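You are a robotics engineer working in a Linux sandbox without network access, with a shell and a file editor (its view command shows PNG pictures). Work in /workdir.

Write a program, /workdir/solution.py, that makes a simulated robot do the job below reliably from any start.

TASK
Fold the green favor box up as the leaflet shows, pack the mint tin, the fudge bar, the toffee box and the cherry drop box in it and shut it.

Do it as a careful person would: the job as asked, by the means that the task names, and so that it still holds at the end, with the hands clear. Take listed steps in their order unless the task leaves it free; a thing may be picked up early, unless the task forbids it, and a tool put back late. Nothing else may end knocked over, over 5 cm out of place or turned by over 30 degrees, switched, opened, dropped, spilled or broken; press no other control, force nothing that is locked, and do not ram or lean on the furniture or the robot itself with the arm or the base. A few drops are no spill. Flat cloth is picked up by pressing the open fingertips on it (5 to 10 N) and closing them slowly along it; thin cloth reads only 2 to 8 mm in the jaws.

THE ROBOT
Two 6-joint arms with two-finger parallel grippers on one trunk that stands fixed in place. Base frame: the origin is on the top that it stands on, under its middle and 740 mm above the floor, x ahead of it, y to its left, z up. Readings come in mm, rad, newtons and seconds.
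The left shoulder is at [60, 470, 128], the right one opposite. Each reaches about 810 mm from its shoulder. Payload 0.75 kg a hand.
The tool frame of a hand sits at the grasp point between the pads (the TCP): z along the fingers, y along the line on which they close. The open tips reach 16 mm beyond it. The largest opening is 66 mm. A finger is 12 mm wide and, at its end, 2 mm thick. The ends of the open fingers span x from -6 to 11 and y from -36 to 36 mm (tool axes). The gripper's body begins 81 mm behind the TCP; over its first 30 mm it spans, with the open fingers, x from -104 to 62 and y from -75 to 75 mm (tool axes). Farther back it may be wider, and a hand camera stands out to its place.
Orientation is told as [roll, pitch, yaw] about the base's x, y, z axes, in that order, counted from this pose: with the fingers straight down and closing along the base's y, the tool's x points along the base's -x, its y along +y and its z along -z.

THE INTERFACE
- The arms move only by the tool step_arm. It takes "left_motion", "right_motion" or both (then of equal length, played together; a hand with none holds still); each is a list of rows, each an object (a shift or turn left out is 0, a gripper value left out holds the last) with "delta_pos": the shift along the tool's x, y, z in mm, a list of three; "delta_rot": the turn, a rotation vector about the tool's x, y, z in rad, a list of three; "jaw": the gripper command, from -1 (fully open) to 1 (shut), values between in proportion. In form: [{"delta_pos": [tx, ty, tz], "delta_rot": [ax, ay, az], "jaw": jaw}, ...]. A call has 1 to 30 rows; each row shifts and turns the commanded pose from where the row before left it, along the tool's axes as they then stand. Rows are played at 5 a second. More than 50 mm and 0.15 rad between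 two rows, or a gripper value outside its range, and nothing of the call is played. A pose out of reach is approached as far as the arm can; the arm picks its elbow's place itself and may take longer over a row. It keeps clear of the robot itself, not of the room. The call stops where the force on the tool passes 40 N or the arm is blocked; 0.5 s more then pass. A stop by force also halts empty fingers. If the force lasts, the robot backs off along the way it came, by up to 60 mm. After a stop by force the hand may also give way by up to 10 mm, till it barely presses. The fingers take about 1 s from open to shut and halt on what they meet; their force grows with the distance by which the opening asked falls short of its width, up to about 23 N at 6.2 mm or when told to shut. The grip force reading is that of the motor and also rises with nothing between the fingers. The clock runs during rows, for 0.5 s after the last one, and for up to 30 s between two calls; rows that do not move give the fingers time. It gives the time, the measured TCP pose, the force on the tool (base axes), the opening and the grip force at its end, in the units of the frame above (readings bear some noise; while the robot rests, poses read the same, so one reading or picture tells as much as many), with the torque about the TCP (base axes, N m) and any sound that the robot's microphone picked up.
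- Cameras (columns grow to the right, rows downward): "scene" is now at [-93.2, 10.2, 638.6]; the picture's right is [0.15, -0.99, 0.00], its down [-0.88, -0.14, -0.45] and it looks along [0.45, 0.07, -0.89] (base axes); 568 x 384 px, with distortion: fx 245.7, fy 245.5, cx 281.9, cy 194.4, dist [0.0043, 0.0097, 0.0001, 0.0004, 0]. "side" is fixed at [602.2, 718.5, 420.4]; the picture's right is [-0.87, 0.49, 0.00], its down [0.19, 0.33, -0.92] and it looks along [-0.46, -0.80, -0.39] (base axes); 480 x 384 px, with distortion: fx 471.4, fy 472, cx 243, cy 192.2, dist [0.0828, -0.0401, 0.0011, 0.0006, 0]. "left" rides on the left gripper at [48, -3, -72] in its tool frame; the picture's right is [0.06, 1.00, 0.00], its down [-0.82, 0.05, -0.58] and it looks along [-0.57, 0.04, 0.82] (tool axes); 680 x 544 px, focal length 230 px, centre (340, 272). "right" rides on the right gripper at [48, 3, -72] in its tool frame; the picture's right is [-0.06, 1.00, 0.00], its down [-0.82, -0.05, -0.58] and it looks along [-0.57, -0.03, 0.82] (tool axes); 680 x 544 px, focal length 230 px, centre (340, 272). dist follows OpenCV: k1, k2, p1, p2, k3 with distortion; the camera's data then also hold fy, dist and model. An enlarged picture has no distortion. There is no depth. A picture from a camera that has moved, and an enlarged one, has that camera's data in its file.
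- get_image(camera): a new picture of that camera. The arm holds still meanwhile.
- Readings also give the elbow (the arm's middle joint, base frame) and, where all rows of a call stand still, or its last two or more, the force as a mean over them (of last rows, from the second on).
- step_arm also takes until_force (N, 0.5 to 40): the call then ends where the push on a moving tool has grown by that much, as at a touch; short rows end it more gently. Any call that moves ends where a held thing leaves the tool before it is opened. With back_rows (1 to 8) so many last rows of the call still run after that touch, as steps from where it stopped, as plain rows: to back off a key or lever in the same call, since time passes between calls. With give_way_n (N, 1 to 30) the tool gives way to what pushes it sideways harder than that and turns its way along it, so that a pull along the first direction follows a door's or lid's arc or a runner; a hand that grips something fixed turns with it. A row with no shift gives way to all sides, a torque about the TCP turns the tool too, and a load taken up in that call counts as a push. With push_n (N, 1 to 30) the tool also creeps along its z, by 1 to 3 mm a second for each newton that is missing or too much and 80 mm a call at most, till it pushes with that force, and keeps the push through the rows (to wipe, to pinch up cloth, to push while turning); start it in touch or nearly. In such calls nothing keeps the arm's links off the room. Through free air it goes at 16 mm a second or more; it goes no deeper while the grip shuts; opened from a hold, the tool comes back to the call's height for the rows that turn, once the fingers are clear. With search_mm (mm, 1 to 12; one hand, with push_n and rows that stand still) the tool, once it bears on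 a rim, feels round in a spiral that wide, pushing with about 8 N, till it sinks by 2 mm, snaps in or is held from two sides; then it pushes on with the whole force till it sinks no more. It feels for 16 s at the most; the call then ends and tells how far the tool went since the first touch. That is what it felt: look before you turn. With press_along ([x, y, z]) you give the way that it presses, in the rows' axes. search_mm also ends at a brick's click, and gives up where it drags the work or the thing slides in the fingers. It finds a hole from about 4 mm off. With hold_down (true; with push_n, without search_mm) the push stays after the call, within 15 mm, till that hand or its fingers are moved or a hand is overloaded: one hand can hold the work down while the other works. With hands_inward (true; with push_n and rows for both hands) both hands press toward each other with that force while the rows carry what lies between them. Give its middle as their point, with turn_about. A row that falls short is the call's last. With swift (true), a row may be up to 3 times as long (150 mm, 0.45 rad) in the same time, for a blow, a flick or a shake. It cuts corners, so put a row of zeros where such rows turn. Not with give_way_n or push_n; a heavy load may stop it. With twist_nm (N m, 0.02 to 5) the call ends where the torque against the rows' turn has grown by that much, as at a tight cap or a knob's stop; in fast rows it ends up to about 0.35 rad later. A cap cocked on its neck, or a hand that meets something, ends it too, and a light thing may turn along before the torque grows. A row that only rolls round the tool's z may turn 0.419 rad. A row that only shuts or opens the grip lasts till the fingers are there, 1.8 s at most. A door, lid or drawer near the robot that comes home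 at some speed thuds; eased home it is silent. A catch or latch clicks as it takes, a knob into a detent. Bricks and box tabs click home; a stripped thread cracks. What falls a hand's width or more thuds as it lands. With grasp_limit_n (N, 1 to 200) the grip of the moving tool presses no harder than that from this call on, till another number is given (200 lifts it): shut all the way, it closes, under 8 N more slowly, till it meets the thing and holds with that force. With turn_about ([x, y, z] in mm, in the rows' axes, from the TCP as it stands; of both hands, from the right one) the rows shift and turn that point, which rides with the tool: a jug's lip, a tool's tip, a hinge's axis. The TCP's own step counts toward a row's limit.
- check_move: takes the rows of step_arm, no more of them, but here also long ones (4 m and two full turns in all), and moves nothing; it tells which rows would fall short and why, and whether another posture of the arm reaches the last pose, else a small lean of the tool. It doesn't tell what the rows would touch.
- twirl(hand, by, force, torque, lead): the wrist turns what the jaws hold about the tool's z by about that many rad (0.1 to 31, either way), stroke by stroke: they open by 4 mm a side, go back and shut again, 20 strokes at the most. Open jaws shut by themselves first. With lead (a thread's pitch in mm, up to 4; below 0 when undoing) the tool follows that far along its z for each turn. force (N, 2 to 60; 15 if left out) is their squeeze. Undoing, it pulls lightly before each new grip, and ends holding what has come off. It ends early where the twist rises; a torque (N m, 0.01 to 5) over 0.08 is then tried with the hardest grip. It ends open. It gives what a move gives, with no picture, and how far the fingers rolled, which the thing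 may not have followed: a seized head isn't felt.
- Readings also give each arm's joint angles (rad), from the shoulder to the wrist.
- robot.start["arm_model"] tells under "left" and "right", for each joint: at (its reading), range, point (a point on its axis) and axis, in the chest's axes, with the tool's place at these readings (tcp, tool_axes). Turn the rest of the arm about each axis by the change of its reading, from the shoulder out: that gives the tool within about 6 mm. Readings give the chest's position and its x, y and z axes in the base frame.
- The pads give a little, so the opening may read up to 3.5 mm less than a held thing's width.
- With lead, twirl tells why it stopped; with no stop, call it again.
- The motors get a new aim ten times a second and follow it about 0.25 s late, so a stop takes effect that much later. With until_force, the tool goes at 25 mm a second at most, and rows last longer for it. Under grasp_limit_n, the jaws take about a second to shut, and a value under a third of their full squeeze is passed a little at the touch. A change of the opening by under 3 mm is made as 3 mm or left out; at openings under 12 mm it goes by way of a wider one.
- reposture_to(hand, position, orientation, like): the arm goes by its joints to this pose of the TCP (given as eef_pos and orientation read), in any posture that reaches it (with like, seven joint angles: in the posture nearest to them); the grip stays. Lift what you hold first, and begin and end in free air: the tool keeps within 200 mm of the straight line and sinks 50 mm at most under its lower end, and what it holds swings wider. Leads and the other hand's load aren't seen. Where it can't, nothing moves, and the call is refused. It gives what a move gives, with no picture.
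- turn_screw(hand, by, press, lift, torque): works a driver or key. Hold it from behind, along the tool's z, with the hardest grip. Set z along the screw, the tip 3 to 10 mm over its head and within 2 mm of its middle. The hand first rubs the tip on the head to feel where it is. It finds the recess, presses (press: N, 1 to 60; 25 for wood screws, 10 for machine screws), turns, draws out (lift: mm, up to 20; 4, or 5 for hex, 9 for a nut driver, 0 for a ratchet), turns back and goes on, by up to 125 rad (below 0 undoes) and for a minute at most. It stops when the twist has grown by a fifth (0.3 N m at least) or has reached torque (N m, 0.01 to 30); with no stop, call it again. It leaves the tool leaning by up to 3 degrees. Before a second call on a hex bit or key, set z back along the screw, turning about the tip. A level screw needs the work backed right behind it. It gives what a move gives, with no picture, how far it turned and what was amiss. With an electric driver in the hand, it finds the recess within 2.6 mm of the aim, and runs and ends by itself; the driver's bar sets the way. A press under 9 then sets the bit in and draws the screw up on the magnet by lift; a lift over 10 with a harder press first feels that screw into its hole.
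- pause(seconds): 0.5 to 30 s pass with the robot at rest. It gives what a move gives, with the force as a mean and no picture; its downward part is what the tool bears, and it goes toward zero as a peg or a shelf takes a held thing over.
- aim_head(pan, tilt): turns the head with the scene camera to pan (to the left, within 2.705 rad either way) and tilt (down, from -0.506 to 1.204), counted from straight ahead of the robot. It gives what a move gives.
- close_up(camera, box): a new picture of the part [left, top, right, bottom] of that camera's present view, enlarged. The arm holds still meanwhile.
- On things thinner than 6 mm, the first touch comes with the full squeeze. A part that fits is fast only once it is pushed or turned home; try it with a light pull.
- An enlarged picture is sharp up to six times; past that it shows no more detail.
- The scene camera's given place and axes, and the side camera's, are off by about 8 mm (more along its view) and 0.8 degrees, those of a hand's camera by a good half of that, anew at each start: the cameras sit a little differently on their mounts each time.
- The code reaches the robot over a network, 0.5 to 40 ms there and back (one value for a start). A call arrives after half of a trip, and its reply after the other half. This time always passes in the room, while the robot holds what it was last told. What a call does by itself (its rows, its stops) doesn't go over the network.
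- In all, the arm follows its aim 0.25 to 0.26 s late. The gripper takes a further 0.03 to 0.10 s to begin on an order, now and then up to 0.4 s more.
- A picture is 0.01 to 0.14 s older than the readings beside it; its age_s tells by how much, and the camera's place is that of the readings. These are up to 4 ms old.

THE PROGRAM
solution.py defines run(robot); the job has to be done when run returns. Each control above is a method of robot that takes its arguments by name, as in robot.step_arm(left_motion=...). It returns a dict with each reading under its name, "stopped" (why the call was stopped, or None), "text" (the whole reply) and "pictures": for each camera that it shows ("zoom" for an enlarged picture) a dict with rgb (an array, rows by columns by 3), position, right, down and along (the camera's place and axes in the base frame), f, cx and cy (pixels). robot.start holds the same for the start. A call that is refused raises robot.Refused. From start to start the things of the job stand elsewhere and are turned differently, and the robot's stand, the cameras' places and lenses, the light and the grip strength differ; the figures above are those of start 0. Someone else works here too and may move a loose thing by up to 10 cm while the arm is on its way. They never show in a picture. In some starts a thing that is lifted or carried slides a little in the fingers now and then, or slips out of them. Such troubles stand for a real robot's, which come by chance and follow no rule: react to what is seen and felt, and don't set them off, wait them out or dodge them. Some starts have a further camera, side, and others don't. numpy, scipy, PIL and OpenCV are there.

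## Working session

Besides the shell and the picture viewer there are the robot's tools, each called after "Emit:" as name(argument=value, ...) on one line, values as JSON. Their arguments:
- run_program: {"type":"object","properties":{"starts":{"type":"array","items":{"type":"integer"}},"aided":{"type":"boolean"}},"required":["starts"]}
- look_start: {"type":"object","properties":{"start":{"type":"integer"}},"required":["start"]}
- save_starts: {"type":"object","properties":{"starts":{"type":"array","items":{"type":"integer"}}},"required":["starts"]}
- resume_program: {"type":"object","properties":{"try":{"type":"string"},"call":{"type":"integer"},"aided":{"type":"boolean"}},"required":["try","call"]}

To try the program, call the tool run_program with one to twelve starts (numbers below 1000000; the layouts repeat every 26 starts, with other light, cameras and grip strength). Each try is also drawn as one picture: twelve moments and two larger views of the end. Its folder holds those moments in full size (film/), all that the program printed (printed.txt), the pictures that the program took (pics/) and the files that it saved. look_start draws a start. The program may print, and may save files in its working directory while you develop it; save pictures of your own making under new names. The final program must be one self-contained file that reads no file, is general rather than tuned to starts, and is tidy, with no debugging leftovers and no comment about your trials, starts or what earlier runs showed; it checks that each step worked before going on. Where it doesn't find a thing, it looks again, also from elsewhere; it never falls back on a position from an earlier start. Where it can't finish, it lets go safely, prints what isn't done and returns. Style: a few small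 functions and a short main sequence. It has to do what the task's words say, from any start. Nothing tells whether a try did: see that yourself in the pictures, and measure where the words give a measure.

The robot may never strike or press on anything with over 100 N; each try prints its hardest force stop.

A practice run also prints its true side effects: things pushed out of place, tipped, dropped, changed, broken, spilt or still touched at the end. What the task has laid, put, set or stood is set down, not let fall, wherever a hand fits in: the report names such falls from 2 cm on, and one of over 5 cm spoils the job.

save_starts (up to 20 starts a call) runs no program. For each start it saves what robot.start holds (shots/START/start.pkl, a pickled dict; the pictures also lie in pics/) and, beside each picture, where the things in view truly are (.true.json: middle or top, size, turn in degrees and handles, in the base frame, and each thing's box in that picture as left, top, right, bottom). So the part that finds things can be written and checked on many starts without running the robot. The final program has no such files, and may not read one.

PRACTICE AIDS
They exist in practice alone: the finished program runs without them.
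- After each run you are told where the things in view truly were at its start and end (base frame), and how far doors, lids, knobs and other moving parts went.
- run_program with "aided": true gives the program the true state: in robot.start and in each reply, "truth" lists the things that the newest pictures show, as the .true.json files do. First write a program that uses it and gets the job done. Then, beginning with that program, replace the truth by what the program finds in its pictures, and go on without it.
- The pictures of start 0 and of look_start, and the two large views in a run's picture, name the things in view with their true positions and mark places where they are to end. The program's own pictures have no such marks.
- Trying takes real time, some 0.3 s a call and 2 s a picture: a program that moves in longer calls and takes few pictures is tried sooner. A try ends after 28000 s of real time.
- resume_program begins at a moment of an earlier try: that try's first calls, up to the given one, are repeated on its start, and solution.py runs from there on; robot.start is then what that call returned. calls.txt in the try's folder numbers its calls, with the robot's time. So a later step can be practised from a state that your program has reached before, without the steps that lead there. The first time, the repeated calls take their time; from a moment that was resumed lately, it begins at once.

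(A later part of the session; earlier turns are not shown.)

```bash
cd /workdir; sed -n 330,860p solution.py
```

```text
    def panels(self):
        return self.box() @ np.array(list(panel_poses(self.angles()).values()))

    def fingertip(self, hand, q):
        """The true pose of the middle between the fingers' ends at these motor angles."""
        chain = self.chains[hand]
        shoulder = pose(chain.points[1])
        tool = chain.forward(q + np.radians(self[hand + ' joints']))
        return (shoulder @ nudge(self[hand + ' base']) @ np.linalg.inv(shoulder) @ tool @ FINGERTIP
                @ pose(self[hand + ' tip']))

    def slopes(self, function, keys):
        """The derivatives of a function of the state, by the state's numbers under these keys."""
        value = function()
        slopes = np.zeros(value.shape + self.x.shape)
        for i in np.concatenate([self.index[key] for key in keys]):
            self.x[i] += 0.01
            slopes[..., i] = (function() - value) / 0.01
            self.x[i] -= 0.01
        return slopes

    def fit(self, measure, reaches):
        """Updates the state from edges sought over ever shorter reaches (pixels); gives the share that fit.
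        measure(reach) gives each edge's offset, its derivatives, and the number of edges sought."""
        start, knowledge = self.x.copy(), np.linalg.inv(self.P)
        for reach in reaches:
            offset, slopes, sought = measure(reach)
            step, trust = np.zeros_like(self.x), np.ones(len(offset))
            for _ in range(6):
                weighted = slopes.T * trust / max(1.5, reach / 2) ** 2
                total = knowledge + weighted @ slopes
                step = np.linalg.solve(total, weighted @ offset - knowledge @ (self.x - start))
                trust = 1 / (1 + ((offset - slopes @ step) / max(0.8, reach / 4)) ** 2) ** 2
            self.x += step
        self.P = np.linalg.inv(total)
        return (np.abs(offset - slopes @ step) < 1.2).sum() / max(sought, 1)


class View:
    """A picture, and where its camera truly was as far as the belief knows."""

    def __init__(self, belief, data, arm=None):
        self.belief, self.picture, self.arm = belief, Picture(data), arm
        self.keys = ['scene', 'jitter']
        if arm:
            self.q, self.gap = arm.q.copy(), arm.gap
            self.keys = [arm.hand + part for part in (' joints', ' base', ' tip', ' camera')] + ['jitter']

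    def mount(self):
        return self.arm.mount @ nudge(self.belief[self.arm.hand + ' camera'])

    def camera(self):
        if self.arm:
            camera = self.belief.fingertip(self.arm.hand, self.q) @ self.mount()
        else:
            camera = self.picture.told @ nudge(self.belief['scene'])
        return camera @ nudge(self.belief['jitter'])

    def outline(self):
        """The box's cut edges in sight: their numbers, a function for their pixels, and their normals."""
        poses, camera = self.belief.panels(), self.camera()
        T = poses[EDGE_PANEL]
        middle = np.einsum('nab,nb->na', T[:, :3, :3], EDGE_POINT) + T[:, :3, 3]
        sight = camera[:3, 3] - middle
        facing = (sight * T[:, :3, 2]).sum(1) / np.linalg.norm(sight, axis=1)
        on_face = EDGE_POINT + np.outer(np.sign(facing) * CARD / 2, Z)

        def pixels(which, shift=0):
            moved = self.belief.panels()[EDGE_PANEL[which]]
            points = np.einsum('nab,nb->na', moved[:, :3, :3], (on_face + shift)[which]) + moved[:, :3, 3]
            return self.picture.project(self.camera(), points)

        every = np.arange(len(middle))
        inward = middle + T[:, :3, 2] * (np.sign(facing) * CARD / 2)[:, None] \
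            - np.einsum('nab,nb->na', T[:, :3, :3], EDGE_NORMAL)
        shown = (np.abs(facing) > 0.15) & (-sight @ camera[:3, 2] > 20)
        shown &= ~hidden(inward, EDGE_PANEL, camera[:3, 3], poses)
        shown &= np.isfinite(sample(self.picture.green, pixels(every))) & ~(EDGE_SLIT & (middle[:, 2] < 8))
        which = every[shown]
        normal = normals(pixels(which), pixels(which, np.cross(EDGE_NORMAL, Z)), pixels(which, EDGE_NORMAL))
        return which, lambda: pixels(which), normal

    def box_edges(self, reach):
        picture = self.picture
        _, locate, normal = self.outline()
        pixels = locate()
        offset, fall = steepest_fall(picture.green, pixels, normal, reach)
        found = pixels + normal * offset[:, None]
        on_card = sample(picture.green, found - 2.5 * normal, 0) > 12
        good = on_card & (fall > 5 / max(1, reach / 7))
        if reach > 4:
            good &= sample(picture.light, found + 5 * normal, 0) > 75
        slopes = self.belief.slopes(lambda: (locate() * normal).sum(1), self.keys + ['box', 'folds'])
        return offset[good], slopes[good], (sample(picture.green, pixels - 2.5 * normal, 0) > 12).sum()

    def finger_edges(self, reach):
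        points, along, outward = finger_outline(self.gap)

        def locate(shift=0):
            return self.picture.project(self.mount(), points + shift)

        normal = normals(locate(), locate(along), locate(outward))
        offset, fall = steepest_fall(-np.sqrt(self.picture.light), locate(), normal, reach)
        slopes = self.belief.slopes(lambda: (locate() * normal).sum(1), [self.arm.hand + ' camera'])
        return 2 * offset[fall > 0.4], 2 * slopes[fall > 0.4], len(points)

    def search_fingers(self):
        """Shifts the camera on its mount to where the fingers' outline is darkest within and lightest outside."""
        points, _, outward = finger_outline(self.gap)
        mount, light = self.arm.mount, gaussian_filter(np.log(self.picture.light + 10), 1)
        shifts = np.mgrid[-13.5:14:1.5, -13.5:14:1.5, -25.5:26:1.5].reshape(3, -1).T
        seen = points - (shifts @ mount[:3, :3].T)[:, None]
        outside, within = (sample(light, self.picture.project(mount, seen + side * outward), 0) for side in (1, -1))
        contrast = np.clip(outside - within, -0.4, 0.4).mean(1)
        self.belief.x[self.belief.index[self.arm.hand + ' camera'][:3]] = shifts[contrast.argmax()]

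    def search_box(self):
        """Steps each loose number of the box to where its shape covers the most green and the least ground.
        Gives how much of the green in sight that explains."""
        belief, picture, camera = self.belief, self.picture, self.camera()
        pixels = np.indices(picture.card.shape)[::-1].reshape(2, -1).T
        off_leaflet = self.on_plane(pixels, 0)[:, 0].reshape(picture.card.shape) > -50
        evidence = np.where(picture.card, 1, -1 * (picture.light > 75)) * off_leaflet
        doubt = 25 * (picture.focal / np.linalg.norm(camera[:3, 3] - belief.box()[:3, 3])) ** 2
        start, spread = belief.x.copy(), np.sqrt(np.diag(belief.P))

        def cover():
            shape = np.zeros(evidence.shape, np.uint8)
            for T, outline in zip(belief.panels(), OUTLINES):
                cv2.fillPoly(shape, [np.int32(16 * picture.project(camera, apply(T, outline)))], 1, shift=4)
            return (evidence * shape).sum()

        def merit(i, value):
            belief.x[i] = value
            return cover() - doubt * abs(value - start[i]) / spread[i]

        loose = [i for i in np.r_[belief.index['box'], belief.index['folds']] if spread[i] > 3]
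        for reach in (3, 2, 1, 0.5, 0.2):
            for i in loose:
                belief.x[i] = max(belief.x[i] + spread[i] * np.linspace(-reach, reach, 13), key=lambda v: merit(i, v))
        belief.P[loose, loose] = 9
        return cover() / max((evidence > 0).sum(), 1)

    def fit_box(self, reaches):
        self.belief.reset('jitter', [0.4, 0.4, 0.4, 0.15, 0.15, 0.15] if self.arm else [0.2] * 3 + [0.02] * 3, 0)
        return self.belief.fit(self.box_edges, reaches)

    def on_plane(self, pixels, height):
        camera, picture = self.camera(), self.picture
        rays = np.c_[(pixels - picture.centre) / picture.focal, np.ones(len(pixels))] @ camera[:3, :3].T
        return camera[:3, 3] + rays * ((height - camera[2, 3]) / rays[:, 2])[:, None]

    def from_above(self, image, frame, size, step):
        """The image laid onto the plane z = 0 of a frame: rows run along its x, columns along its y."""
        x, y = np.meshgrid(*(np.arange(-s, s + step / 2, step) for s in size), indexing='ij')
        pixels = self.picture.project(self.camera(), apply(frame, np.stack([x, y, 0 * x], -1))).astype(np.float32)
        return cv2.remap(image, pixels[..., 0], pixels[..., 1], cv2.INTER_LINEAR)


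def find_blank(view):
    """Where the flat blank lies (x, y, yaw), from its green shape, and how well that matches."""
    table = view.from_above(np.float32(view.picture.card), pose((200, 0, CARD)), (520, 580), 4)
    best = (0, None)
    for yaw in np.arange(-70, 71, 2):
        turned = cv2.getRotationMatrix2D((280, 240), -yaw, 0.25) + ((0, 0, -208), (0, 0, -168))
        shape = cv2.warpAffine(np.float32(PANEL_MAP >= 0), turned, (145, 145)).T
        _, score, _, (column, row) = cv2.minMaxLoc(cv2.matchTemplate(table, shape, cv2.TM_CCOEFF_NORMED))
        if score > best[0]:
            best = (score, (4 * (row + 72) - 320, 4 * (column + 72) - 580, yaw))
    return best


def find_sweet(view, name, allowed, heights=(0, SWEET_HEIGHT)):
    """How well the best patch of a sweet's colour matches its shape between two heights (0 to 1), and its place."""
    camera, best = view.camera(), (0, None)

    def mismatch(place, patch):
        shape = cv2.convexHull(np.float32(view.picture.project(camera, sweet_corners(name, place, heights))))
        shared = cv2.intersectConvexConvex(shape, patch)[0]
        return 1 - shared / (cv2.contourArea(shape) + cv2.contourArea(patch) - shared)

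    for patch in view.picture.patches(SWEETS[name][2]):
        flat = np.float32(view.on_plane(patch, heights[1] - 3)[:, :2])
        middle = (flat.min(0) + flat.max(0)) / 2
        if not (600 < cv2.contourArea(flat) < 9000 and allowed(middle)):
            continue
        start = min(([*middle, bearing] for bearing in range(0, 180, 10)), key=lambda place: mismatch(place, patch))
        fit = minimize(mismatch, start, (patch,), 'Nelder-Mead',
                       options={'initial_simplex': start + 5 * np.eye(4, 3), 'xatol': 0.1, 'fatol': 1e-3})
        best = max(best, (1 - fit.fun, fit.x), key=lambda found: found[0])
    return best


def find_edge(view, middle, bearing, size):
    """Where the table ends along a bearing, within a strip about a point."""
    frame = pose((*middle, 0)) @ turn(Z, bearing)
    table = view.from_above(np.float32(view.picture.rgb[..., 2]), frame, size, 2)
    fall = np.median((table[:-4] - table[4:]) / (table[:-4] + table[4:] + 1), axis=1)
    return apply(frame, (4 - size[0] + 2 * fall.argmax(), 0, 0))


# ---------------------------------------------------------------- moving

STIFFNESS = np.array([60, 265, 227, 78, 37, 10.4])
FRICTION = np.array([4, 16, 10, 4, 5, 4]) * 1e-3


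def grasp(tip, bearing, lean, roll=0):
    """A pose of the fingertips. The hand leans from upright toward a bearing. At roll 0 the fingers close
    across that bearing, with the camera underneath."""
    return pose(tip) @ turn(Z, bearing) @ turn(Y, lean) @ turn(Z, roll) @ turn(X, 180)


class Arm:
    """Plans in true poses of the fingertips and leads the soft joints by what their friction holds back."""

    def __init__(self, start, hand, belief):
        self.hand, self.side, self.belief, self.chain = hand, SIDE[hand], belief, belief.chains[hand]
        self.mount = np.linalg.inv(read_tool(start, hand) @ FINGERTIP) @ Picture(start['pictures'][hand]).told
        self.sag, self.calibrated, self.taken_from = np.zeros(3), False, None
        self.read(start)
        self.let_be()

    def read(self, reply):
        rough = np.array(reply[self.hand + '_joint angles'])[JOINTS]
        self.q = self.chain.solve(read_tool(reply, self.hand), rough)[0]
        self.gap = reply[self.hand + '_finger_gap']

    def let_be(self):
        """Takes the measured pose as the commanded one, as the robot does at the start and after a stop."""
        self.aim, self.command = self.q.copy(), self.chain.forward(self.q)
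        self.heading, self.bias, self.push = np.zeros(6), np.zeros(6), np.zeros(3)

    def tip(self, q=None):
        return self.belief.fingertip(self.hand, self.q if q is None else q)

    @property
    def goal(self):
        return self.tip(self.aim)

    @property
    def is_aside(self):
        return self.goal[2, 3] > 160 and abs(self.goal[1, 3]) > 280

    @property
    def facing(self):
        """The sign of the box's y on this arm's side."""
        return self.side if self.belief.box()[0, 0] > 0 else -self.side

    def at(self, tip, bearing, lean, roll=0, lower=0):
        """A grasp in the box frame, told as for the left hand and mirrored for the right. With the gap
        between the fingers given as lower, the point is that of the lower finger."""
        s = self.facing
        return self.belief.box() @ grasp(np.multiply(tip, (1, s, 1)), s * bearing, lean, s * roll) \
            @ pose((0, -s * np.sign(roll) * lower / 2, 0))

    def joints_for(self, goal, q):
        q, miss = self.chain.solve(goal, q, self.tip)
        if miss > 1 or (q < self.chain.range[:, 0] + 0.02).any() or (q > self.chain.range[:, 1] - 0.02).any():
            raise Failed(f'the {self.hand} hand cannot reach {np.round(goal[:3, 3])}')
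        return q

    def posture_for(self, goal):
        """The joint angles for a goal with the forearm turned least."""
        found = []
        for bend, roll in ((1, 0), (1, 2), (1, -2), (-1, 0), (-1, 2), (-1, -2)):
            try:
                found.append(self.joints_for(goal, np.r_[self.chain.rest[:3], 0, bend, roll]))
            except Failed:
                pass
        if not found:
            raise Failed(f'the {self.hand} hand cannot reach {np.round(goal[:3, 3])}')
        return min(found, key=lambda q: abs(q[3]) + (q[4] < 0))

    def row(self, q, push):
        """The row that takes the joints to q, with the fingertips pushing with a force (N) on what they touch."""
        self.heading = np.clip(self.heading + (q - self.aim) / 1e-3, -1, 1)
        self.bias *= np.exp(-np.abs(q - self.aim) / 0.04)
        self.aim, self.push = q, push
        strain = self.chain.jacobian(q)[:3].T @ push / 1000 / STIFFNESS
        self.heading = np.clip(self.heading + 0.3 * strain / FRICTION, -1, 1)
        lag = FRICTION * self.heading
        reach = np.hypot(*(apply(self.chain.forward(q), (0, 0, -100)) - self.chain.points[1])[:2])
        lag[1] += (reach - 330) * (2.2e-5 * self.heading[1] - 5.5e-5)
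        command = pose(-self.sag) @ self.chain.forward(q + lag + self.bias + strain)
        step = np.linalg.inv(self.command) @ command
        self.command = command
        return {'delta_pos': step[:3, 3].tolist(), 'delta_rot': rotvec(step).tolist()}


class Rig:
    def __init__(self, robot):
        self.robot, self.reply = robot, robot.start
        self.belief = Belief({hand: Chain(robot.start, hand) for hand in HANDS})
        self.arms = self.left, self.right = [Arm(robot.start, hand, self.belief) for hand in HANDS]
        self.scene = Picture(robot.start['pictures']['scene'])
        self.edge, self.ends, self.sweets, self.packed, self.clicks = None, None, {}, {}, 0

    def both(self, value):
        return dict.fromkeys(self.arms, value)

    def nearer(self, place):
        return self.left if place[1] > 0 else self.right

    def call(self, control, **arguments):
        self.reply = getattr(self.robot, control)(**arguments)
        self.clicks += self.reply['text'].count('click')
        for arm in self.arms if control in ('step_arm', 'pause') else ():
            arm.read(self.reply)
        return self.reply

    def play(self, plans, gap=None, **options):
        """Plays each arm's list of joint angles and pushes. Card that slips from the fingers is no cause to stop."""
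        gap, slips = gap or {}, 0
        while any(plans.values()):
            rows = {arm: [arm.row(*step) if step else {} for step in plan[:30]] for arm, plan in plans.items()}
            for arm in gap:
                rows[arm][0]['jaw'] = 1 - 2 * gap[arm] / OPEN
            stop = self.call('step_arm', **{arm.hand + '_motion': rows[arm] for arm in rows}, **options)['stopped']
            done = 30
            if 'short by' in self.reply['text']:
                stop = 'the pose is out of reach'
            if stop:
                for arm in self.arms:
                    arm.let_be()
                slips += 1
                if 'left the tool' not in stop or slips > 3 or any(arm.taken_from is not None for arm in plans):
                    raise Failed('a move was stopped: ' + stop)
                done = int(re.search(r'row (\d+)', stop)[1]) - 1
            plans = {arm: plan[done:] for arm, plan in plans.items()}

    def move(self, paths, speed=120, gap=None, push=None):
        """Leads each arm through its list of poses, at a speed in mm/s. The fingers go to their gap at
        once; the push (N, per arm) is reached by the end of the first stretch."""
        plans = {arm: [(arm.aim, arm.push)] for arm in paths}
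        for goals in zip(*paths.values()):
            starts = [arm.tip(plan[-1][0]) for arm, plan in plans.items()]
            pushes = [(plan[-1][1], np.array((push or {}).get(arm, (0, 0, 0)), float)) for arm, plan in plans.items()]
            span = max(max(np.linalg.norm(b[:3, 3] - a[:3, 3]) * 5 / speed,
                           np.linalg.norm(rotvec(a.T @ b)) / min(0.09, speed / 700), np.linalg.norm(g - f) / 2.5)
                       for a, b, (f, g) in zip(starts, goals, pushes))
            count = max(1, int(np.ceil(span - 0.1)))
            for share in np.arange(1, count + 1) / count:
                for (arm, plan), a, b, (f, g) in zip(plans.items(), starts, goals, pushes):
                    plan.append((arm.joints_for(between(a, b, share), plan[-1][0]), f + share * (g - f)))
        self.play({arm: plan[1:] for arm, plan in plans.items()}, gap)

    def swing(self, goals, gap=None):
        """Takes arms by their joints to poses in free air, and learns there how far they sag."""
        ways = {arm: np.linspace(arm.aim, arm.posture_for(goal), 41) for arm, goal in goals.items()}
        steps = [np.linalg.inv(arm.tip(p)) @ arm.tip(q) for arm, way in ways.items() for p, q in zip(way, way[1:])]
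        count = int(np.ceil(40 * max(max(np.linalg.norm(T[:3, 3]) / 30, np.linalg.norm(rotvec(T)) / 0.1)
                                     for T in steps)))
        count = max(count, *(int(np.abs(way[-1] - way[0]).max() / 0.14) + 1 for way in ways.values()))
        self.play({arm: [(q, np.zeros(3)) for q in np.linspace(way[0], way[-1], count + 1)[1:]]
                   for arm, way in ways.items()}, gap)
        for arm in goals:
            arm.sag = np.clip(arm.sag + 0.3 * (arm.tip() - arm.goal)[:3, 3], -8, 8)

    def clear(self, arm, goals):
        """Whether the arm passes through these poses without meeting the robot itself."""
        way = list(np.linspace(arm.aim, arm.posture_for(goals[0]), 9)[1:])
        for goal in goals[1:]:
            way.append(arm.joints_for(goal, way[-1]))
        poses = [arm.command] + [arm.chain.forward(q) for q in way]
        steps = [np.linalg.inv(a) @ b for a, b in zip(poses, poses[1:])]
        rows = [{'delta_pos': step[:3, 3].tolist(), 'delta_rot': rotvec(step).tolist()} for step in steps]
        return 'fall short' not in self.call('check_move', **{arm.hand + '_motion': rows})['text']

    def settle(self, *arms, within=0.7):
        """Corrects the commands of hands in free air till they stand at their goals."""
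        for _ in range(5):
            off = [arm for arm in arms if np.linalg.norm((arm.tip() - arm.goal)[:3, 3]) > within]
            if not off:
                return
            for arm in off:
                error = arm.aim - arm.q
                matters = np.linalg.norm(arm.chain.jacobian(arm.q)[:3], axis=0) * np.abs(error) > within / 2
                back = matters & (error * arm.heading < 0)
                arm.heading = np.where(back, np.sign(error), arm.heading)
                bias = np.where(back, -0.35 * FRICTION * arm.heading, arm.bias + 0.9 * error * matters)
                arm.bias = bias.clip(-0.04, 0.04)
            self.play({arm: [(arm.aim, arm.push)] for arm in off})

    def upthrust(self, arm):
        return self.reply[arm.hand + '_force'][2]

    def grip(self, gaps, force=200):
        self.play({arm: [None] for arm in gaps}, gaps, grasp_limit_n=force)

    def wait(self, seconds):
        self.call('pause', seconds=seconds)

    def hand_view(self, arm):
        return View(self.belief, self.call('get_image', camera=arm.hand)['pictures'][arm.hand], arm)

    def scene_view(self, points=None, margin=6):
        """The head's picture, enlarged to the part that shows the points if any are given."""
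        if points is None:
            return View(self.belief, self.call('get_image', camera='scene')['pictures']['scene'])
        pixels = self.scene.project(self.scene.told @ nudge(self.belief['scene']), np.array(points, float))
        size = np.array(self.scene.rgb.shape[1::-1])
        box = np.r_[np.clip(pixels.min(0) - margin, 0, size - 20), np.clip(pixels.max(0) + margin, 20, size)]
        return View(self.belief, self.call('close_up', camera='scene', box=box.tolist())['pictures']['zoom'])


# ---------------------------------------------------------------- getting ready

def stance(arm, tip, out=0, ahead=0, roll=0):
    """A pose of the fingertips. Upright, the fingers point down and close along x, with the camera on the
    arm's own side. The hand is rolled about the fingers, then leant out to that side and ahead to +x."""
    upright = pose(axes=np.c_[arm.side * Y, arm.side * X, -Z])
    return pose(tip) @ turn(Y, ahead) @ turn(X, -arm.side * out) @ turn(Z, arm.side * roll) @ upright


def place_blank(rig):
    view = rig.scene_view()
    match, place = find_blank(view)
    if match < 0.6:
        raise Failed('the flat box is not in sight')
    rig.belief.reset('box', [20, 20, 0.01, 0.01, 0.01, 5], [place[0], place[1], 0, 0, 0, place[2]])
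    view.fit_box((6, 4, 3, 2))


def calibrate(rig):
    """Learns where the fingertips and the cameras truly are, from views of the flat blank."""
    rig.belief.forget()
    rig.call('aim_head', pan=0, tilt=1.1)
    rig.scene = rig.scene_view().picture
    stances = (((250, 190, 150), 20, 0, 20), ((300, 170, 110), 30, 25, 60), ((290, 130, 70), 10, 10, 95),
               ((230, 150, 70), 50, 0, 0), ((200, 150, 90), 25, -15, -70), ((230, 130, 110), 20, 0, 0))
    for k, ((x, y, z), *lean) in enumerate(stances):
        rig.move({arm: [stance(arm, (x, arm.side * y, z), *lean)] for arm in rig.arms}, gap=rig.both(OPEN))
        if k == 0:
            place_blank(rig)
        for arm in rig.arms:
            view = rig.hand_view(arm)
            if k == 0:
                view.search_fingers()
            fingers = rig.belief.fit(view.finger_edges, (5, 3, 2))
            blank = view.fit_box((40, 30, 20, 12, 8, 5, 3, 2) if k < 3 else (12, 6, 3, 2))
            arm.calibrated = fingers > 0.52 and blank > 0.35
    rig.scene_view(apply(rig.belief.box(), EDGE_POINT)).fit_box((8, 4, 2))
    view = rig.scene_view()
    rig.edge = find_edge(view, (380, 0), 0, (180, 420))[0]
    rig.ends = [find_edge(view, (rig.edge - 60, 660 * side), 90 * side, (124, 50))[1] for side in (-1, 1)]


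def is_calibrated(rig):
    return all(arm.calibrated for arm in rig.arms)


# ---------------------------------------------------------------- folding

OVERHANG, HOME = 82, (230, 0, -180)


def polar(centre, radius, angle, below=0):
    """A point of a panel that has turned up by an angle about centre, as (outward, up), or one below it."""
    c, s = np.cos(np.radians(angle)), np.sin(np.radians(angle))
    return centre[0] + radius * c + below * s, centre[1] + radius * s - below * c


def own(arm, panel):
    """The name of that one of a pair of panels which lies on an arm's side."""
    return panel + ('+' if arm.facing > 0 else '-')


def raised(T, height):
    return pose((0, 0, height)) @ T


def backed(T, distance):
    return T @ pose((0, 0, -distance))


def press(rig, spots, force=9, clear=45):
    """Sets fingertips down on the card."""
    rig.move({arm: [raised(T, clear), raised(T, 8)] for arm, T in spots.items()})
    rig.move({arm: [T] for arm, T in spots.items()}, speed=40)
    rig.move({arm: [T] for arm, T in spots.items()}, push={arm: (0, 0, -force) for arm in spots})


def lift_off(rig, *arms, height=60):
    rig.move({arm: [arm.goal, raised(arm.goal, 10)] for arm in arms}, speed=60)
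    rig.move({arm: [raised(arm.goal, height)] for arm in arms})


def stand_by(rig, *arms):
    """Takes hands aside, out of the head's sight of the box."""
    rig.swing({arm: grasp((290, 300 * arm.side, 170), -45 * arm.side + 180, 5) for arm in arms})


def rise(rig, arm, height):
    if arm.goal[2, 3] < height:
        rig.move({arm: [raised(arm.goal, height - arm.goal[2, 3])]})


def retreat(rig):
    for arm in rig.arms:
        rise(rig, arm, 90)
    stand_by(rig, *rig.arms)


def let_go(rig, *arms, gap=40):
    rig.grip({arm: gap for arm in arms})
    rig.move({arm: [backed(arm.goal, 70)] for arm in arms})


def expect(rig, spread, angles):
    for name, angle in angles.items():
        rig.belief.reset(name, spread, angle)


def look(rig, *guesses, spread=10, arm=None):
    """Finds the box anew, from the head or an arm, folded about as in the one of these guesses that fits best."""
    belief = rig.belief
    before = belief.x.copy(), belief.P.copy()
    extent = [apply(belief.box() @ T, outline) for guess in guesses or [{}]
              for T, outline in zip(panel_poses({**belief.angles(), **guess}).values(), OUTLINES)]
    for shift, yaw, margin in ((10, 5, 12), (40, 15, 60)):
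        view, fits = rig.hand_view(arm) if arm else rig.scene_view(np.vstack(extent), margin), []
        for guess in guesses or [{}]:
            belief.x, belief.P = (part.copy() for part in before)
            belief.reset('box', [shift, shift, 0.01, 0.01, 0.01, yaw])
            expect(rig, spread, guess)
            fits.append((view.search_box(), belief.x, belief.P))
        match, belief.x, belief.P = max(fits, key=lambda fit: fit[0])
        if match > 0.7:
            view.fit_box((8, 4, 2))
            return belief.angles()
```

```bash
cd /workdir; sed -n 860,1260p solution.py
```

```text
            return belief.angles()
    belief.x, belief.P = before
    raise Failed('the box is not as expected')


def near(rig, x, yaw, within):
    """Whether the box stands straight ahead at this distance and bearing."""
    return (np.abs(rig.belief['box'][[0, 1, 5]] - (x, 0, yaw)) < np.multiply(within, (1, 2, 0.8))).all()


def pinch(rig, *arms):
    rig.grip({arm: 0 for arm in arms})
    if min(arm.gap for arm in arms) < 1:
        raise Failed('the fingers missed the card')


def square_up(rig):
    """Slides the flat blank under the fingertips till its front wall hangs squarely over the far edge."""
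    spots = {arm: arm.at((-10, 115, 3), 90, 30, 90) for arm in rig.arms}
    rig.swing({arm: raised(T, 60) for arm, T in spots.items()}, gap=rig.both(0))
    press(rig, spots, 4)
    for _ in range(4):
        look(rig)
        if near(rig, rig.edge - OVERHANG, 0, 4):
            break
        box, goal = rig.belief.box(), pose((rig.edge - OVERHANG, 0, 0))
        way = [between(box, goal, share) @ np.linalg.inv(box) for share in (0.25, 0.5, 0.75, 1)]
        rig.move({arm: [pose(apply(T, arm.goal[:3, 3]), arm.goal[:3, :3]) for T in way] for arm in rig.arms},
                 speed=50, push={arm: arm.push for arm in rig.arms})
        rig.belief.x[rig.belief.index['box']] = rig.edge - OVERHANG, 0, 0, 0, 0, 0
    lift_off(rig, *rig.arms)


def is_square(rig):
    look(rig)
    return near(rig, rig.edge - OVERHANG, 0, 5)


def raise_front(rig):
    """Folds the front wall up with a finger from under its overhang, and past upright so that it stays."""
    left, right = rig.arms

    def finger(radius, angle):
        x, z = polar((FLOOR_X, CARD / 2), radius, angle)
        return right.at((x, 35, z), 52, 50 - 0.2 * max(0, angle - 90))

    hold = left.at((-35, 0, 3.5), 110, 35)
    rig.swing({left: raised(hold, 50), right: raised(finger(85, 0), 60)}, gap={left: OPEN, right: 0})
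    press(rig, {left: hold})
    look(rig)
    rig.move({right: [finger(85, 10), finger(78, -12)]})
    rig.move({right: [finger(50, -17)]}, speed=40)
    rig.move({right: [finger(46, angle) for angle in np.linspace(-10, 165, 15)]}, speed=60)
    rig.wait(18)
    rig.move({right: [finger(46, angle) for angle in (150, 130, 110, 90)] + [finger(90, 70)]})
    lift_off(rig, left, right, height=90)


def front_stands(rig):
    guesses = ({'front': wall, 'front ear+': ear, 'front ear-': ear} for wall, ear in ((90, -20), (45, 0), (0, 0)))
    return look(rig, *guesses)['front'] > 78


def half_turn(start, end):
    """The box's way, as x, y and yaw, by the middle of the table where it has room to turn."""
    way = np.linspace(start, end, 13)[1:]
    way[:, :2] += ((245, 20) - way[:, :2]) * np.minimum(1, 1.3 * np.sin(np.radians(way[:, 2:])) ** 2)
    return way


def turn_round(rig):
    """Takes the box by its front wall and slides it round, till its lid hangs over the far edge."""
    arm, goal = rig.left, (rig.edge - OVERHANG - 4, 0, -180)
    spot = apply(panel_poses(rig.belief.angles())['front'], (92, 32, CARD / 2))
    grip = rig.belief.box() @ grasp((*spot[:2], 30), 0, 0, -90)
    rig.swing({arm: backed(grip, 60)}, gap={arm: 40})
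    rig.move({arm: [grip]}, speed=80)
    rig.settle(arm, within=1.5)
    pinch(rig, arm)
    held = np.linalg.inv(rig.belief.box()) @ grip
    way = half_turn(rig.belief['box'][[0, 1, 5]], goal)
    rig.move({arm: [pose((x, y, 1)) @ turn(Z, yaw) @ held for x, y, yaw in way]}, speed=70)
    rig.belief.x[rig.belief.index['box'][[0, 1, 5]]] = goal
    let_go(rig, arm, gap=30)


def is_turned(rig):
    look(rig)
    return near(rig, rig.edge - OVERHANG - 4, -180, 10)


def raise_back(rig):
    """Folds the back wall up, and past upright, by a wing of the overhanging lid."""
    left, right = rig.arms

    def wing(back, lid, out=0):
        box = rig.belief.box()
        return box @ panel_poses({'back': back, 'lid': lid})['lid'] @ np.linalg.inv(box) \
            @ right.at((-170, 98 + out, CARD / 2), 100, 90, -90)

    hold = left.at((14, -40, 3.5), 0, 14, 180)
    rig.swing({left: raised(hold, 75), right: raised(wing(0, 0, 50), 130)}, gap={left: OPEN, right: OPEN})
    press(rig, {left: hold})
    rig.move({right: [wing(0, -4, 50), wing(0, -4)]}, speed=80)
    pinch(rig, right)
    forward = rig.belief.box()[:3, 0]
    rig.move({right: [wing(back, 0) for back in np.linspace(10, 80, 7)]}, speed=70, push={right: Z})
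    rig.move({right: [wing(95, -15), wing(110, -33)]}, speed=40, push={right: 3 * forward - 2 * Z})
    rig.move({right: [wing(123, -48), wing(137, -62)]}, speed=40, push={right: 2.5 * forward - 6 * Z})
    force = 7
    for _ in range(8):
        rig.move({right: [wing(150, -68)]}, speed=20, push={right: -force * Z})
        rig.wait(2)
        force = np.clip(force + 0.5 * (right.tip() - right.goal)[2, 3], 0, 18)
    rig.move({right: [wing(135, -60), wing(104, -48)]}, speed=70)
    rig.grip({right: 50})
    rig.move({right: [wing(92, -42), wing(92, -42, 60)]}, speed=70)
    lift_off(rig, left, height=100)


def back_stands(rig):
    guesses = ({'back': wall, 'lid': lid, 'back ear+': ear, 'back ear-': ear}
               for wall, lid, ear in ((90, -42, -30), (45, 0, 0), (0, 0, 0)))
    return look(rig, *guesses)['back'] > 75


def hold_front(rig, arm):
    """Pinches the front wall, holding it upright and the box on the table."""
    x = apply(panel_poses(rig.belief.angles())['front'], (92, 0, CARD / 2))[0]
    over = arm.at((x, 48, 28), 90, 15, 180)
    box = rig.belief.box()
    hold = box @ turn(Y, 2.5, (FLOOR_X, 0, 0)) @ np.linalg.inv(box) @ arm.at((FLOOR_X, 48, 28), 90, 15, 180)
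    rig.swing({arm: backed(over, 60)}, gap={arm: 40})
    rig.move({arm: [over]}, speed=80)
    rig.settle(arm, within=1.5)
    rig.move({arm: [hold]}, speed=10, gap={arm: 0})
    expect(rig, 2, {'front': 88})


def fold_ear(rig, arm, wall):
    """Sweeps an ear inward, far enough that it springs back to square."""
    name = own(arm, wall + ' ear')
    end = 1 if wall == 'front' else -1

    def finger(angle, radius=39):
        ear = panel_poses({**rig.belief.angles(), name: angle})[name]
        x, y, _ = apply(ear, (end * 76, arm.facing * (90 + radius), -7))
        if wall == 'front':
            return arm.at((x, abs(y), 18), 105, 20, 165)
        bearing, lean = (np.interp(angle, (55, 90, 125, 160), v) for v in ((90, 90, 55, 35), (40, 24, 15, 18)))
        return arm.at((x, abs(y), 18), bearing, lean, 290 - bearing)

    start = rig.belief[name][0] - 18
    outside = finger(start, 39 if wall == 'front' else 64)
    rig.swing({arm: raised(backed(outside, 45), 30)}, gap={arm: 0})
    rig.move({arm: [backed(outside, 45), outside, finger(start)]})
    rig.move({arm: [finger(angle) for angle in np.linspace(start, 158, 10)[1:]]}, speed=70)
    rig.wait(5)
    rig.move({arm: [finger(angle) for angle in (140, 115, 90, 70)]})
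    rig.move({arm: [backed(arm.goal, 30), raised(backed(arm.goal, 30), 40)]})
    expect(rig, 3, {name: 88})


def fold_ears(rig):
    """Draws the box back from the edge and folds the ears that are still out."""
    for arm, other in (rig.arms[::-1], rig.arms):
        hold_front(rig, other)
        shift = pose((*(HOME[:2] - rig.belief['box'][:2]), 0))
        if np.linalg.norm(shift[:3, 3]) > 10:
            rig.move({other: [raised(shift @ other.goal, 1), shift @ other.goal]}, speed=70)
            rig.belief.x[rig.belief.index['box'][:2]] = HOME[:2]
        look(rig)
        for wall in ('back', 'front'):
            if rig.belief[own(arm, wall + ' ear')] < 45:
                fold_ear(rig, arm, wall)
        let_go(rig, other)


def ears_are_in(rig):
    ears = {name: 88 for name in NAMES if 'ear' in name}
    look(rig, {'back': 84, 'lid': -42})
    angles = look(rig, ears, spread=50)
    expect(rig, 3, {name: 88 for name in ears if angles[name] > 45})
    return min(angles[name] for name in ears) > 45


def right_back(rig, arm):
    """Draws the back wall upright again by an ear: the inner walls roll over only between upright walls."""
    def ear(back):
        box = rig.belief.box()
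        return box @ turn(Y, back - 90, (-FLOOR_X, 0, CARD / 2)) @ np.linalg.inv(box) \
            @ arm.at((-27, 90, 24), 90, 0, 90) @ turn(Y, 20)

    rig.swing({arm: backed(ear(84), 65)}, gap={arm: 40})
    rig.move({arm: [ear(84)]}, speed=80)
    rig.grip({arm: 0})
    rig.move({arm: [ear(95)]}, speed=30, push={arm: -3 * Z})
    let_go(rig, arm)
    expect(rig, 2, {'back': 88})


def astride(arm, y, z, lean=48, gap=0):
    return arm.at((12, y, z), 90, lean, -90, gap)


def roll_side(rig, arm, other, heel):
    """Raises an outer wall and rolls its inner wall over the ears. The other hand holds the box, and tilts
    it about its far end, the heel, to let a finger under the card."""
    rig.swing({arm: astride(arm, 228, 60)}, gap={arm: 0})
    rig.move({arm: [astride(arm, 222, 7)]}, speed=80)
    rig.settle(arm, within=1.5)
    box, hold = rig.belief.box(), other.goal
    tilted = box @ turn(X, 5 * arm.facing, (0, -heel * arm.facing, 0)) @ np.linalg.inv(box) @ hold
    rig.move({other: [raised(tilted, 4)]}, speed=30)
    rig.move({arm: [astride(arm, 188, 8)]}, speed=50)
    rig.move({other: [hold], arm: [astride(arm, 185, 20)]}, speed=30, push={other: -4 * Z})
    rig.move({arm: [astride(arm, 176, 42)]}, speed=60)
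    rig.grip({arm: 48})
    rig.move({arm: [astride(arm, *polar((FLOOR_Y, 1.5), 89, a), 48, -48) for a in (55, 70, 85, 95)]}, speed=70)
    way = (103, 48, 48), (98, 38, 45), (97, 36, 28), (97, 33, 10)
    rig.move({arm: [astride(arm, y, z, lean, 48) for y, z, lean in way]}, speed=60)
    for gap, z in ((44, 18), (40, 7), (30, 7), (22, 7), (14, 7)):
        rig.move({arm: [astride(arm, 96, z, 1, gap)]}, speed=40, gap={arm: gap})
    seat_tabs(rig, arm)


def seat_tabs(rig, *arms):
    """Squeezes rolled walls and leans inward, so that the inner fingertips drive the tabs into their slots."""
    rig.grip({arm: 0 for arm in arms})
    rig.move({arm: [astride(arm, 90, 8, lean) for lean in (-7, 0)] for arm in arms}, speed=8)


def straddle(rig, *arms):
    rig.swing({arm: astride(arm, 90, 90, 0) for arm in arms}, gap={arm: 34 for arm in arms})
    rig.move({arm: [astride(arm, 90, 8, 0)] for arm in arms}, speed=60)
    seat_tabs(rig, *arms)


def fold_sides(rig):
    left, right = rig.arms
    if rig.belief[own(left, 'outer')] > 80:
        straddle(rig, left)
    else:
        hold_front(rig, right)
        right_back(rig, left)
        roll_side(rig, left, right, 205)
        let_go(rig, right)
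    if rig.belief[own(right, 'outer')] < 80:
        roll_side(rig, right, left, 95)
    let_go(rig, left, right, gap=30)


def sides_stand(rig):
    def side(mark, *angles):
        return {panel + mark: angle for panel, angle in zip(('outer', 'top', 'inner'), angles)}

    states = ((90, 88, 92), (45, 45, 45), (0, 0, 0))
    angles = look(rig, *({**side('+', *a), **side('-', *b)} for a in states for b in states), spread=3)
    return min(angles['outer+'], angles['outer-']) > 80


def lock_sides(rig):
    """Presses the rolled walls home."""
    if not tabs_have_clicked(rig):
        straddle(rig, *rig.arms)
        let_go(rig, *rig.arms, gap=30)
    spots = {arm: arm.at((6, 89, 56), 90, 0, 180) for arm in rig.arms}
    rig.swing({arm: raised(T, 40) for arm, T in spots.items()}, gap=rig.both(44))
    press(rig, spots, 12, clear=20)
    rig.wait(2)
    lift_off(rig, *rig.arms, height=40)


def tabs_have_clicked(rig):
    return rig.clicks >= 4


# ---------------------------------------------------------------- packing

GRIP_HEIGHT, CARRY_HEIGHT, HALF_TURN = 6.0, 32.0, np.array([0, 0, 180])
# Where each sweet is let down in the box, in the order of packing. The first two are then pushed to the back wall.
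SLOT = {'mint tin': (-5, 43), 'fudge bar': (-8, -37), 'toffee box': (8, -40.5), 'cherry drop box': (11, 39)}


def over(place, height):
    """The upright grasp across a sweet that lies at x, y with its length along a bearing."""
    return grasp((*place[:2], height), place[2], 0)


def offset(place, other):
    """The least shift and turn from one place of a sweet to another."""
    x, y, bearing = np.subtract(place, other)
    return np.array([x, y, (bearing + 90) % 180 - 90])


def table_views(rig):
    """Pairs of views of the table on either side of the box: from the head, then from the hands."""
    yield [rig.scene_view([(x, arm.side * y, 0) for x in (-40, rig.edge) for y in (40, 580)]) for arm in rig.arms]
    for bearing in (135, 30, 240):
        goals = {arm: grasp((230, 290 * arm.side, 150), bearing * arm.side, 5) for arm in rig.arms}
        rig.swing(goals, gap=rig.both(OPEN))
        yield [rig.hand_view(arm) for arm in rig.arms]


def in_box(rig, place):
    return (np.abs(apply(np.linalg.inv(rig.belief.box()), (*place, 0))[:2]) < (FLOOR_X, FLOOR_Y)).all()


def on_table(rig, place):
    """Whether a place is on the table, and neither in the box nor under the robot's trunk."""
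    return (-50 < place[0] < rig.edge and rig.ends[0] < place[1] < rig.ends[1]
            and np.hypot(*place) > 70 and not in_box(rig, place))


def survey(rig, names):
    """Finds sweets on the table. A poor sight of one near its known place only confirms that place."""
    best = {name: (0, None) for name in names}
    for views in table_views(rig):
        for name in names:
            sights = [find_sweet(view, name, partial(on_table, rig)) for view in views]
            best[name] = max(best[name], *sights, key=lambda sight: sight[0])
        if min(score for score, _ in best.values()) > 0.82:
            break
    for name, (score, place) in best.items():
        if score < 0.5:
            raise Failed(f'the {name} is not in sight')
        if score > 0.82 or name not in rig.sweets or np.hypot(*(place - rig.sweets[name])[:2]) > 35:
            rig.sweets[name] = place


def confirm(rig, arm, name, place):
    """The exact place of a sweet under an open hand, if it still lies about where it was."""
    score, seen = find_sweet(rig.hand_view(arm), name, partial(on_table, rig))
    if score > 0.82:
        rig.sweets[name] = seen
    if score < 0.6 or np.abs(offset(seen, place)).max() > 12:
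        raise Failed(f'the {name} is not where it was')
    return place + offset(seen, place)


def card_at(way):
    return np.vstack([apply(pose((x, y, 0)) @ turn(Z, yaw), EDGE_POINT[::3]) for x, y, yaw in way])


def swept(rig):
    """Points of the table that the card and the folding hands will pass over."""
    square, turned = (rig.edge - OVERHANG, 0, 0), (rig.edge - OVERHANG - 4, 0, -180)
    now = rig.belief['box'][[0, 1, 5]]
    way = [*np.linspace(now, square, 6), *half_turn(square, turned), *np.linspace(turned, HOME, 4)]
    hands = [(HOME[0] + x, side * y, 0) for x in (-37, 13) for side in (1, -1) for y in range(200, 360, 25)]
    return np.vstack([card_at(way), hands])


def room(name, place, points):
    """The distance between a sweet's outline and the nearest of the points."""
    local = apply(np.linalg.inv(over(place, 0)), points)[:, :2]
    return np.linalg.norm(np.maximum(np.abs(local) - np.array(SWEETS[name][:2]) / 2, 0), axis=1).min()


def free_spot(rig, arm, name, bearing, points):
    """The nearest place in easy reach where a sweet has room."""
    rings = [(*(place[:2] + polar((0, 0), 45, angle)), 0) for other, place in rig.sweets.items() if other != name
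             for angle in range(0, 360, 30)]
    points = np.vstack([points, *rings])
    grid = [(x, arm.side * y) for x in range(15, int(rig.edge) - 44, 10) for y in range(180, 560, 10)]
    spots = [np.array([*at, bearing]) for at in grid if np.hypot(*(at - arm.chain.points[0][:2])) > 205]
    now = rig.sweets[name]
    return min(spots, key=lambda spot: np.hypot(*(spot - now)[:2]) - 100 * min(room(name, spot, points), 25))


def slide(rig, arm, touch, *way):
    """Slides a sweet along under the fingertips, lowering them in small steps whenever it does not bear them."""
    rig.grip({arm: 16})
    rig.move({arm: [raised(touch, 34), raised(touch, 26)]}, speed=60)
    borne = rig.upthrust(arm) + 6
    for a, b in zip((touch, *way), way):
        for share in np.linspace(0, 1, 2 + int(np.linalg.norm((b - a)[:3, 3]) / 15))[1:]:
            while rig.upthrust(arm) < borne and arm.goal[2, 3] > touch[2, 3] - 6:
                rig.move({arm: [raised(arm.goal, -1.5)]})
            rig.move({arm: [raised(between(a, b, share), arm.goal[2, 3] - touch[2, 3])]}, speed=45)
    lift_off(rig, arm, height=70)


def draw_out(rig, arm, name):
    """Slides a sweet to a free spot, away from the arm's base or whatever else leaves the hand no room."""
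    place = rig.sweets[name]
    away = unit(place[:2] - arm.chain.points[0][:2])
    bearing = np.degrees(np.arctan2(away[1], away[0]))
    for lean in (5, 15, 25, 35, 45):
        touch = grasp((*(place[:2] + 3 * away), SWEET_HEIGHT + lean / 11), bearing, lean, 180)
        if rig.clear(arm, [raised(pose((*(-5 * away), 0)) @ touch, z) for z in (70, 50, 30, 15, -4)]):
            break
    else:
        raise Failed(f'the {name} lies out of reach')
    card = np.vstack([apply(T, EDGE_POINT[EDGE_PANEL == k]) for k, T in enumerate(rig.belief.panels())])
    spot = free_spot(rig, arm, name, place[2], card)
    rig.swing({arm: raised(touch, 60)}, gap={arm: OPEN})
    rig.move({arm: [raised(touch, 42)]})
    seen = confirm(rig, arm, name, place)
    slide(rig, arm, *(pose((*(at - place)[:2], 0)) @ touch for at in (seen, spot)))
    rig.sweets[name] = spot
```

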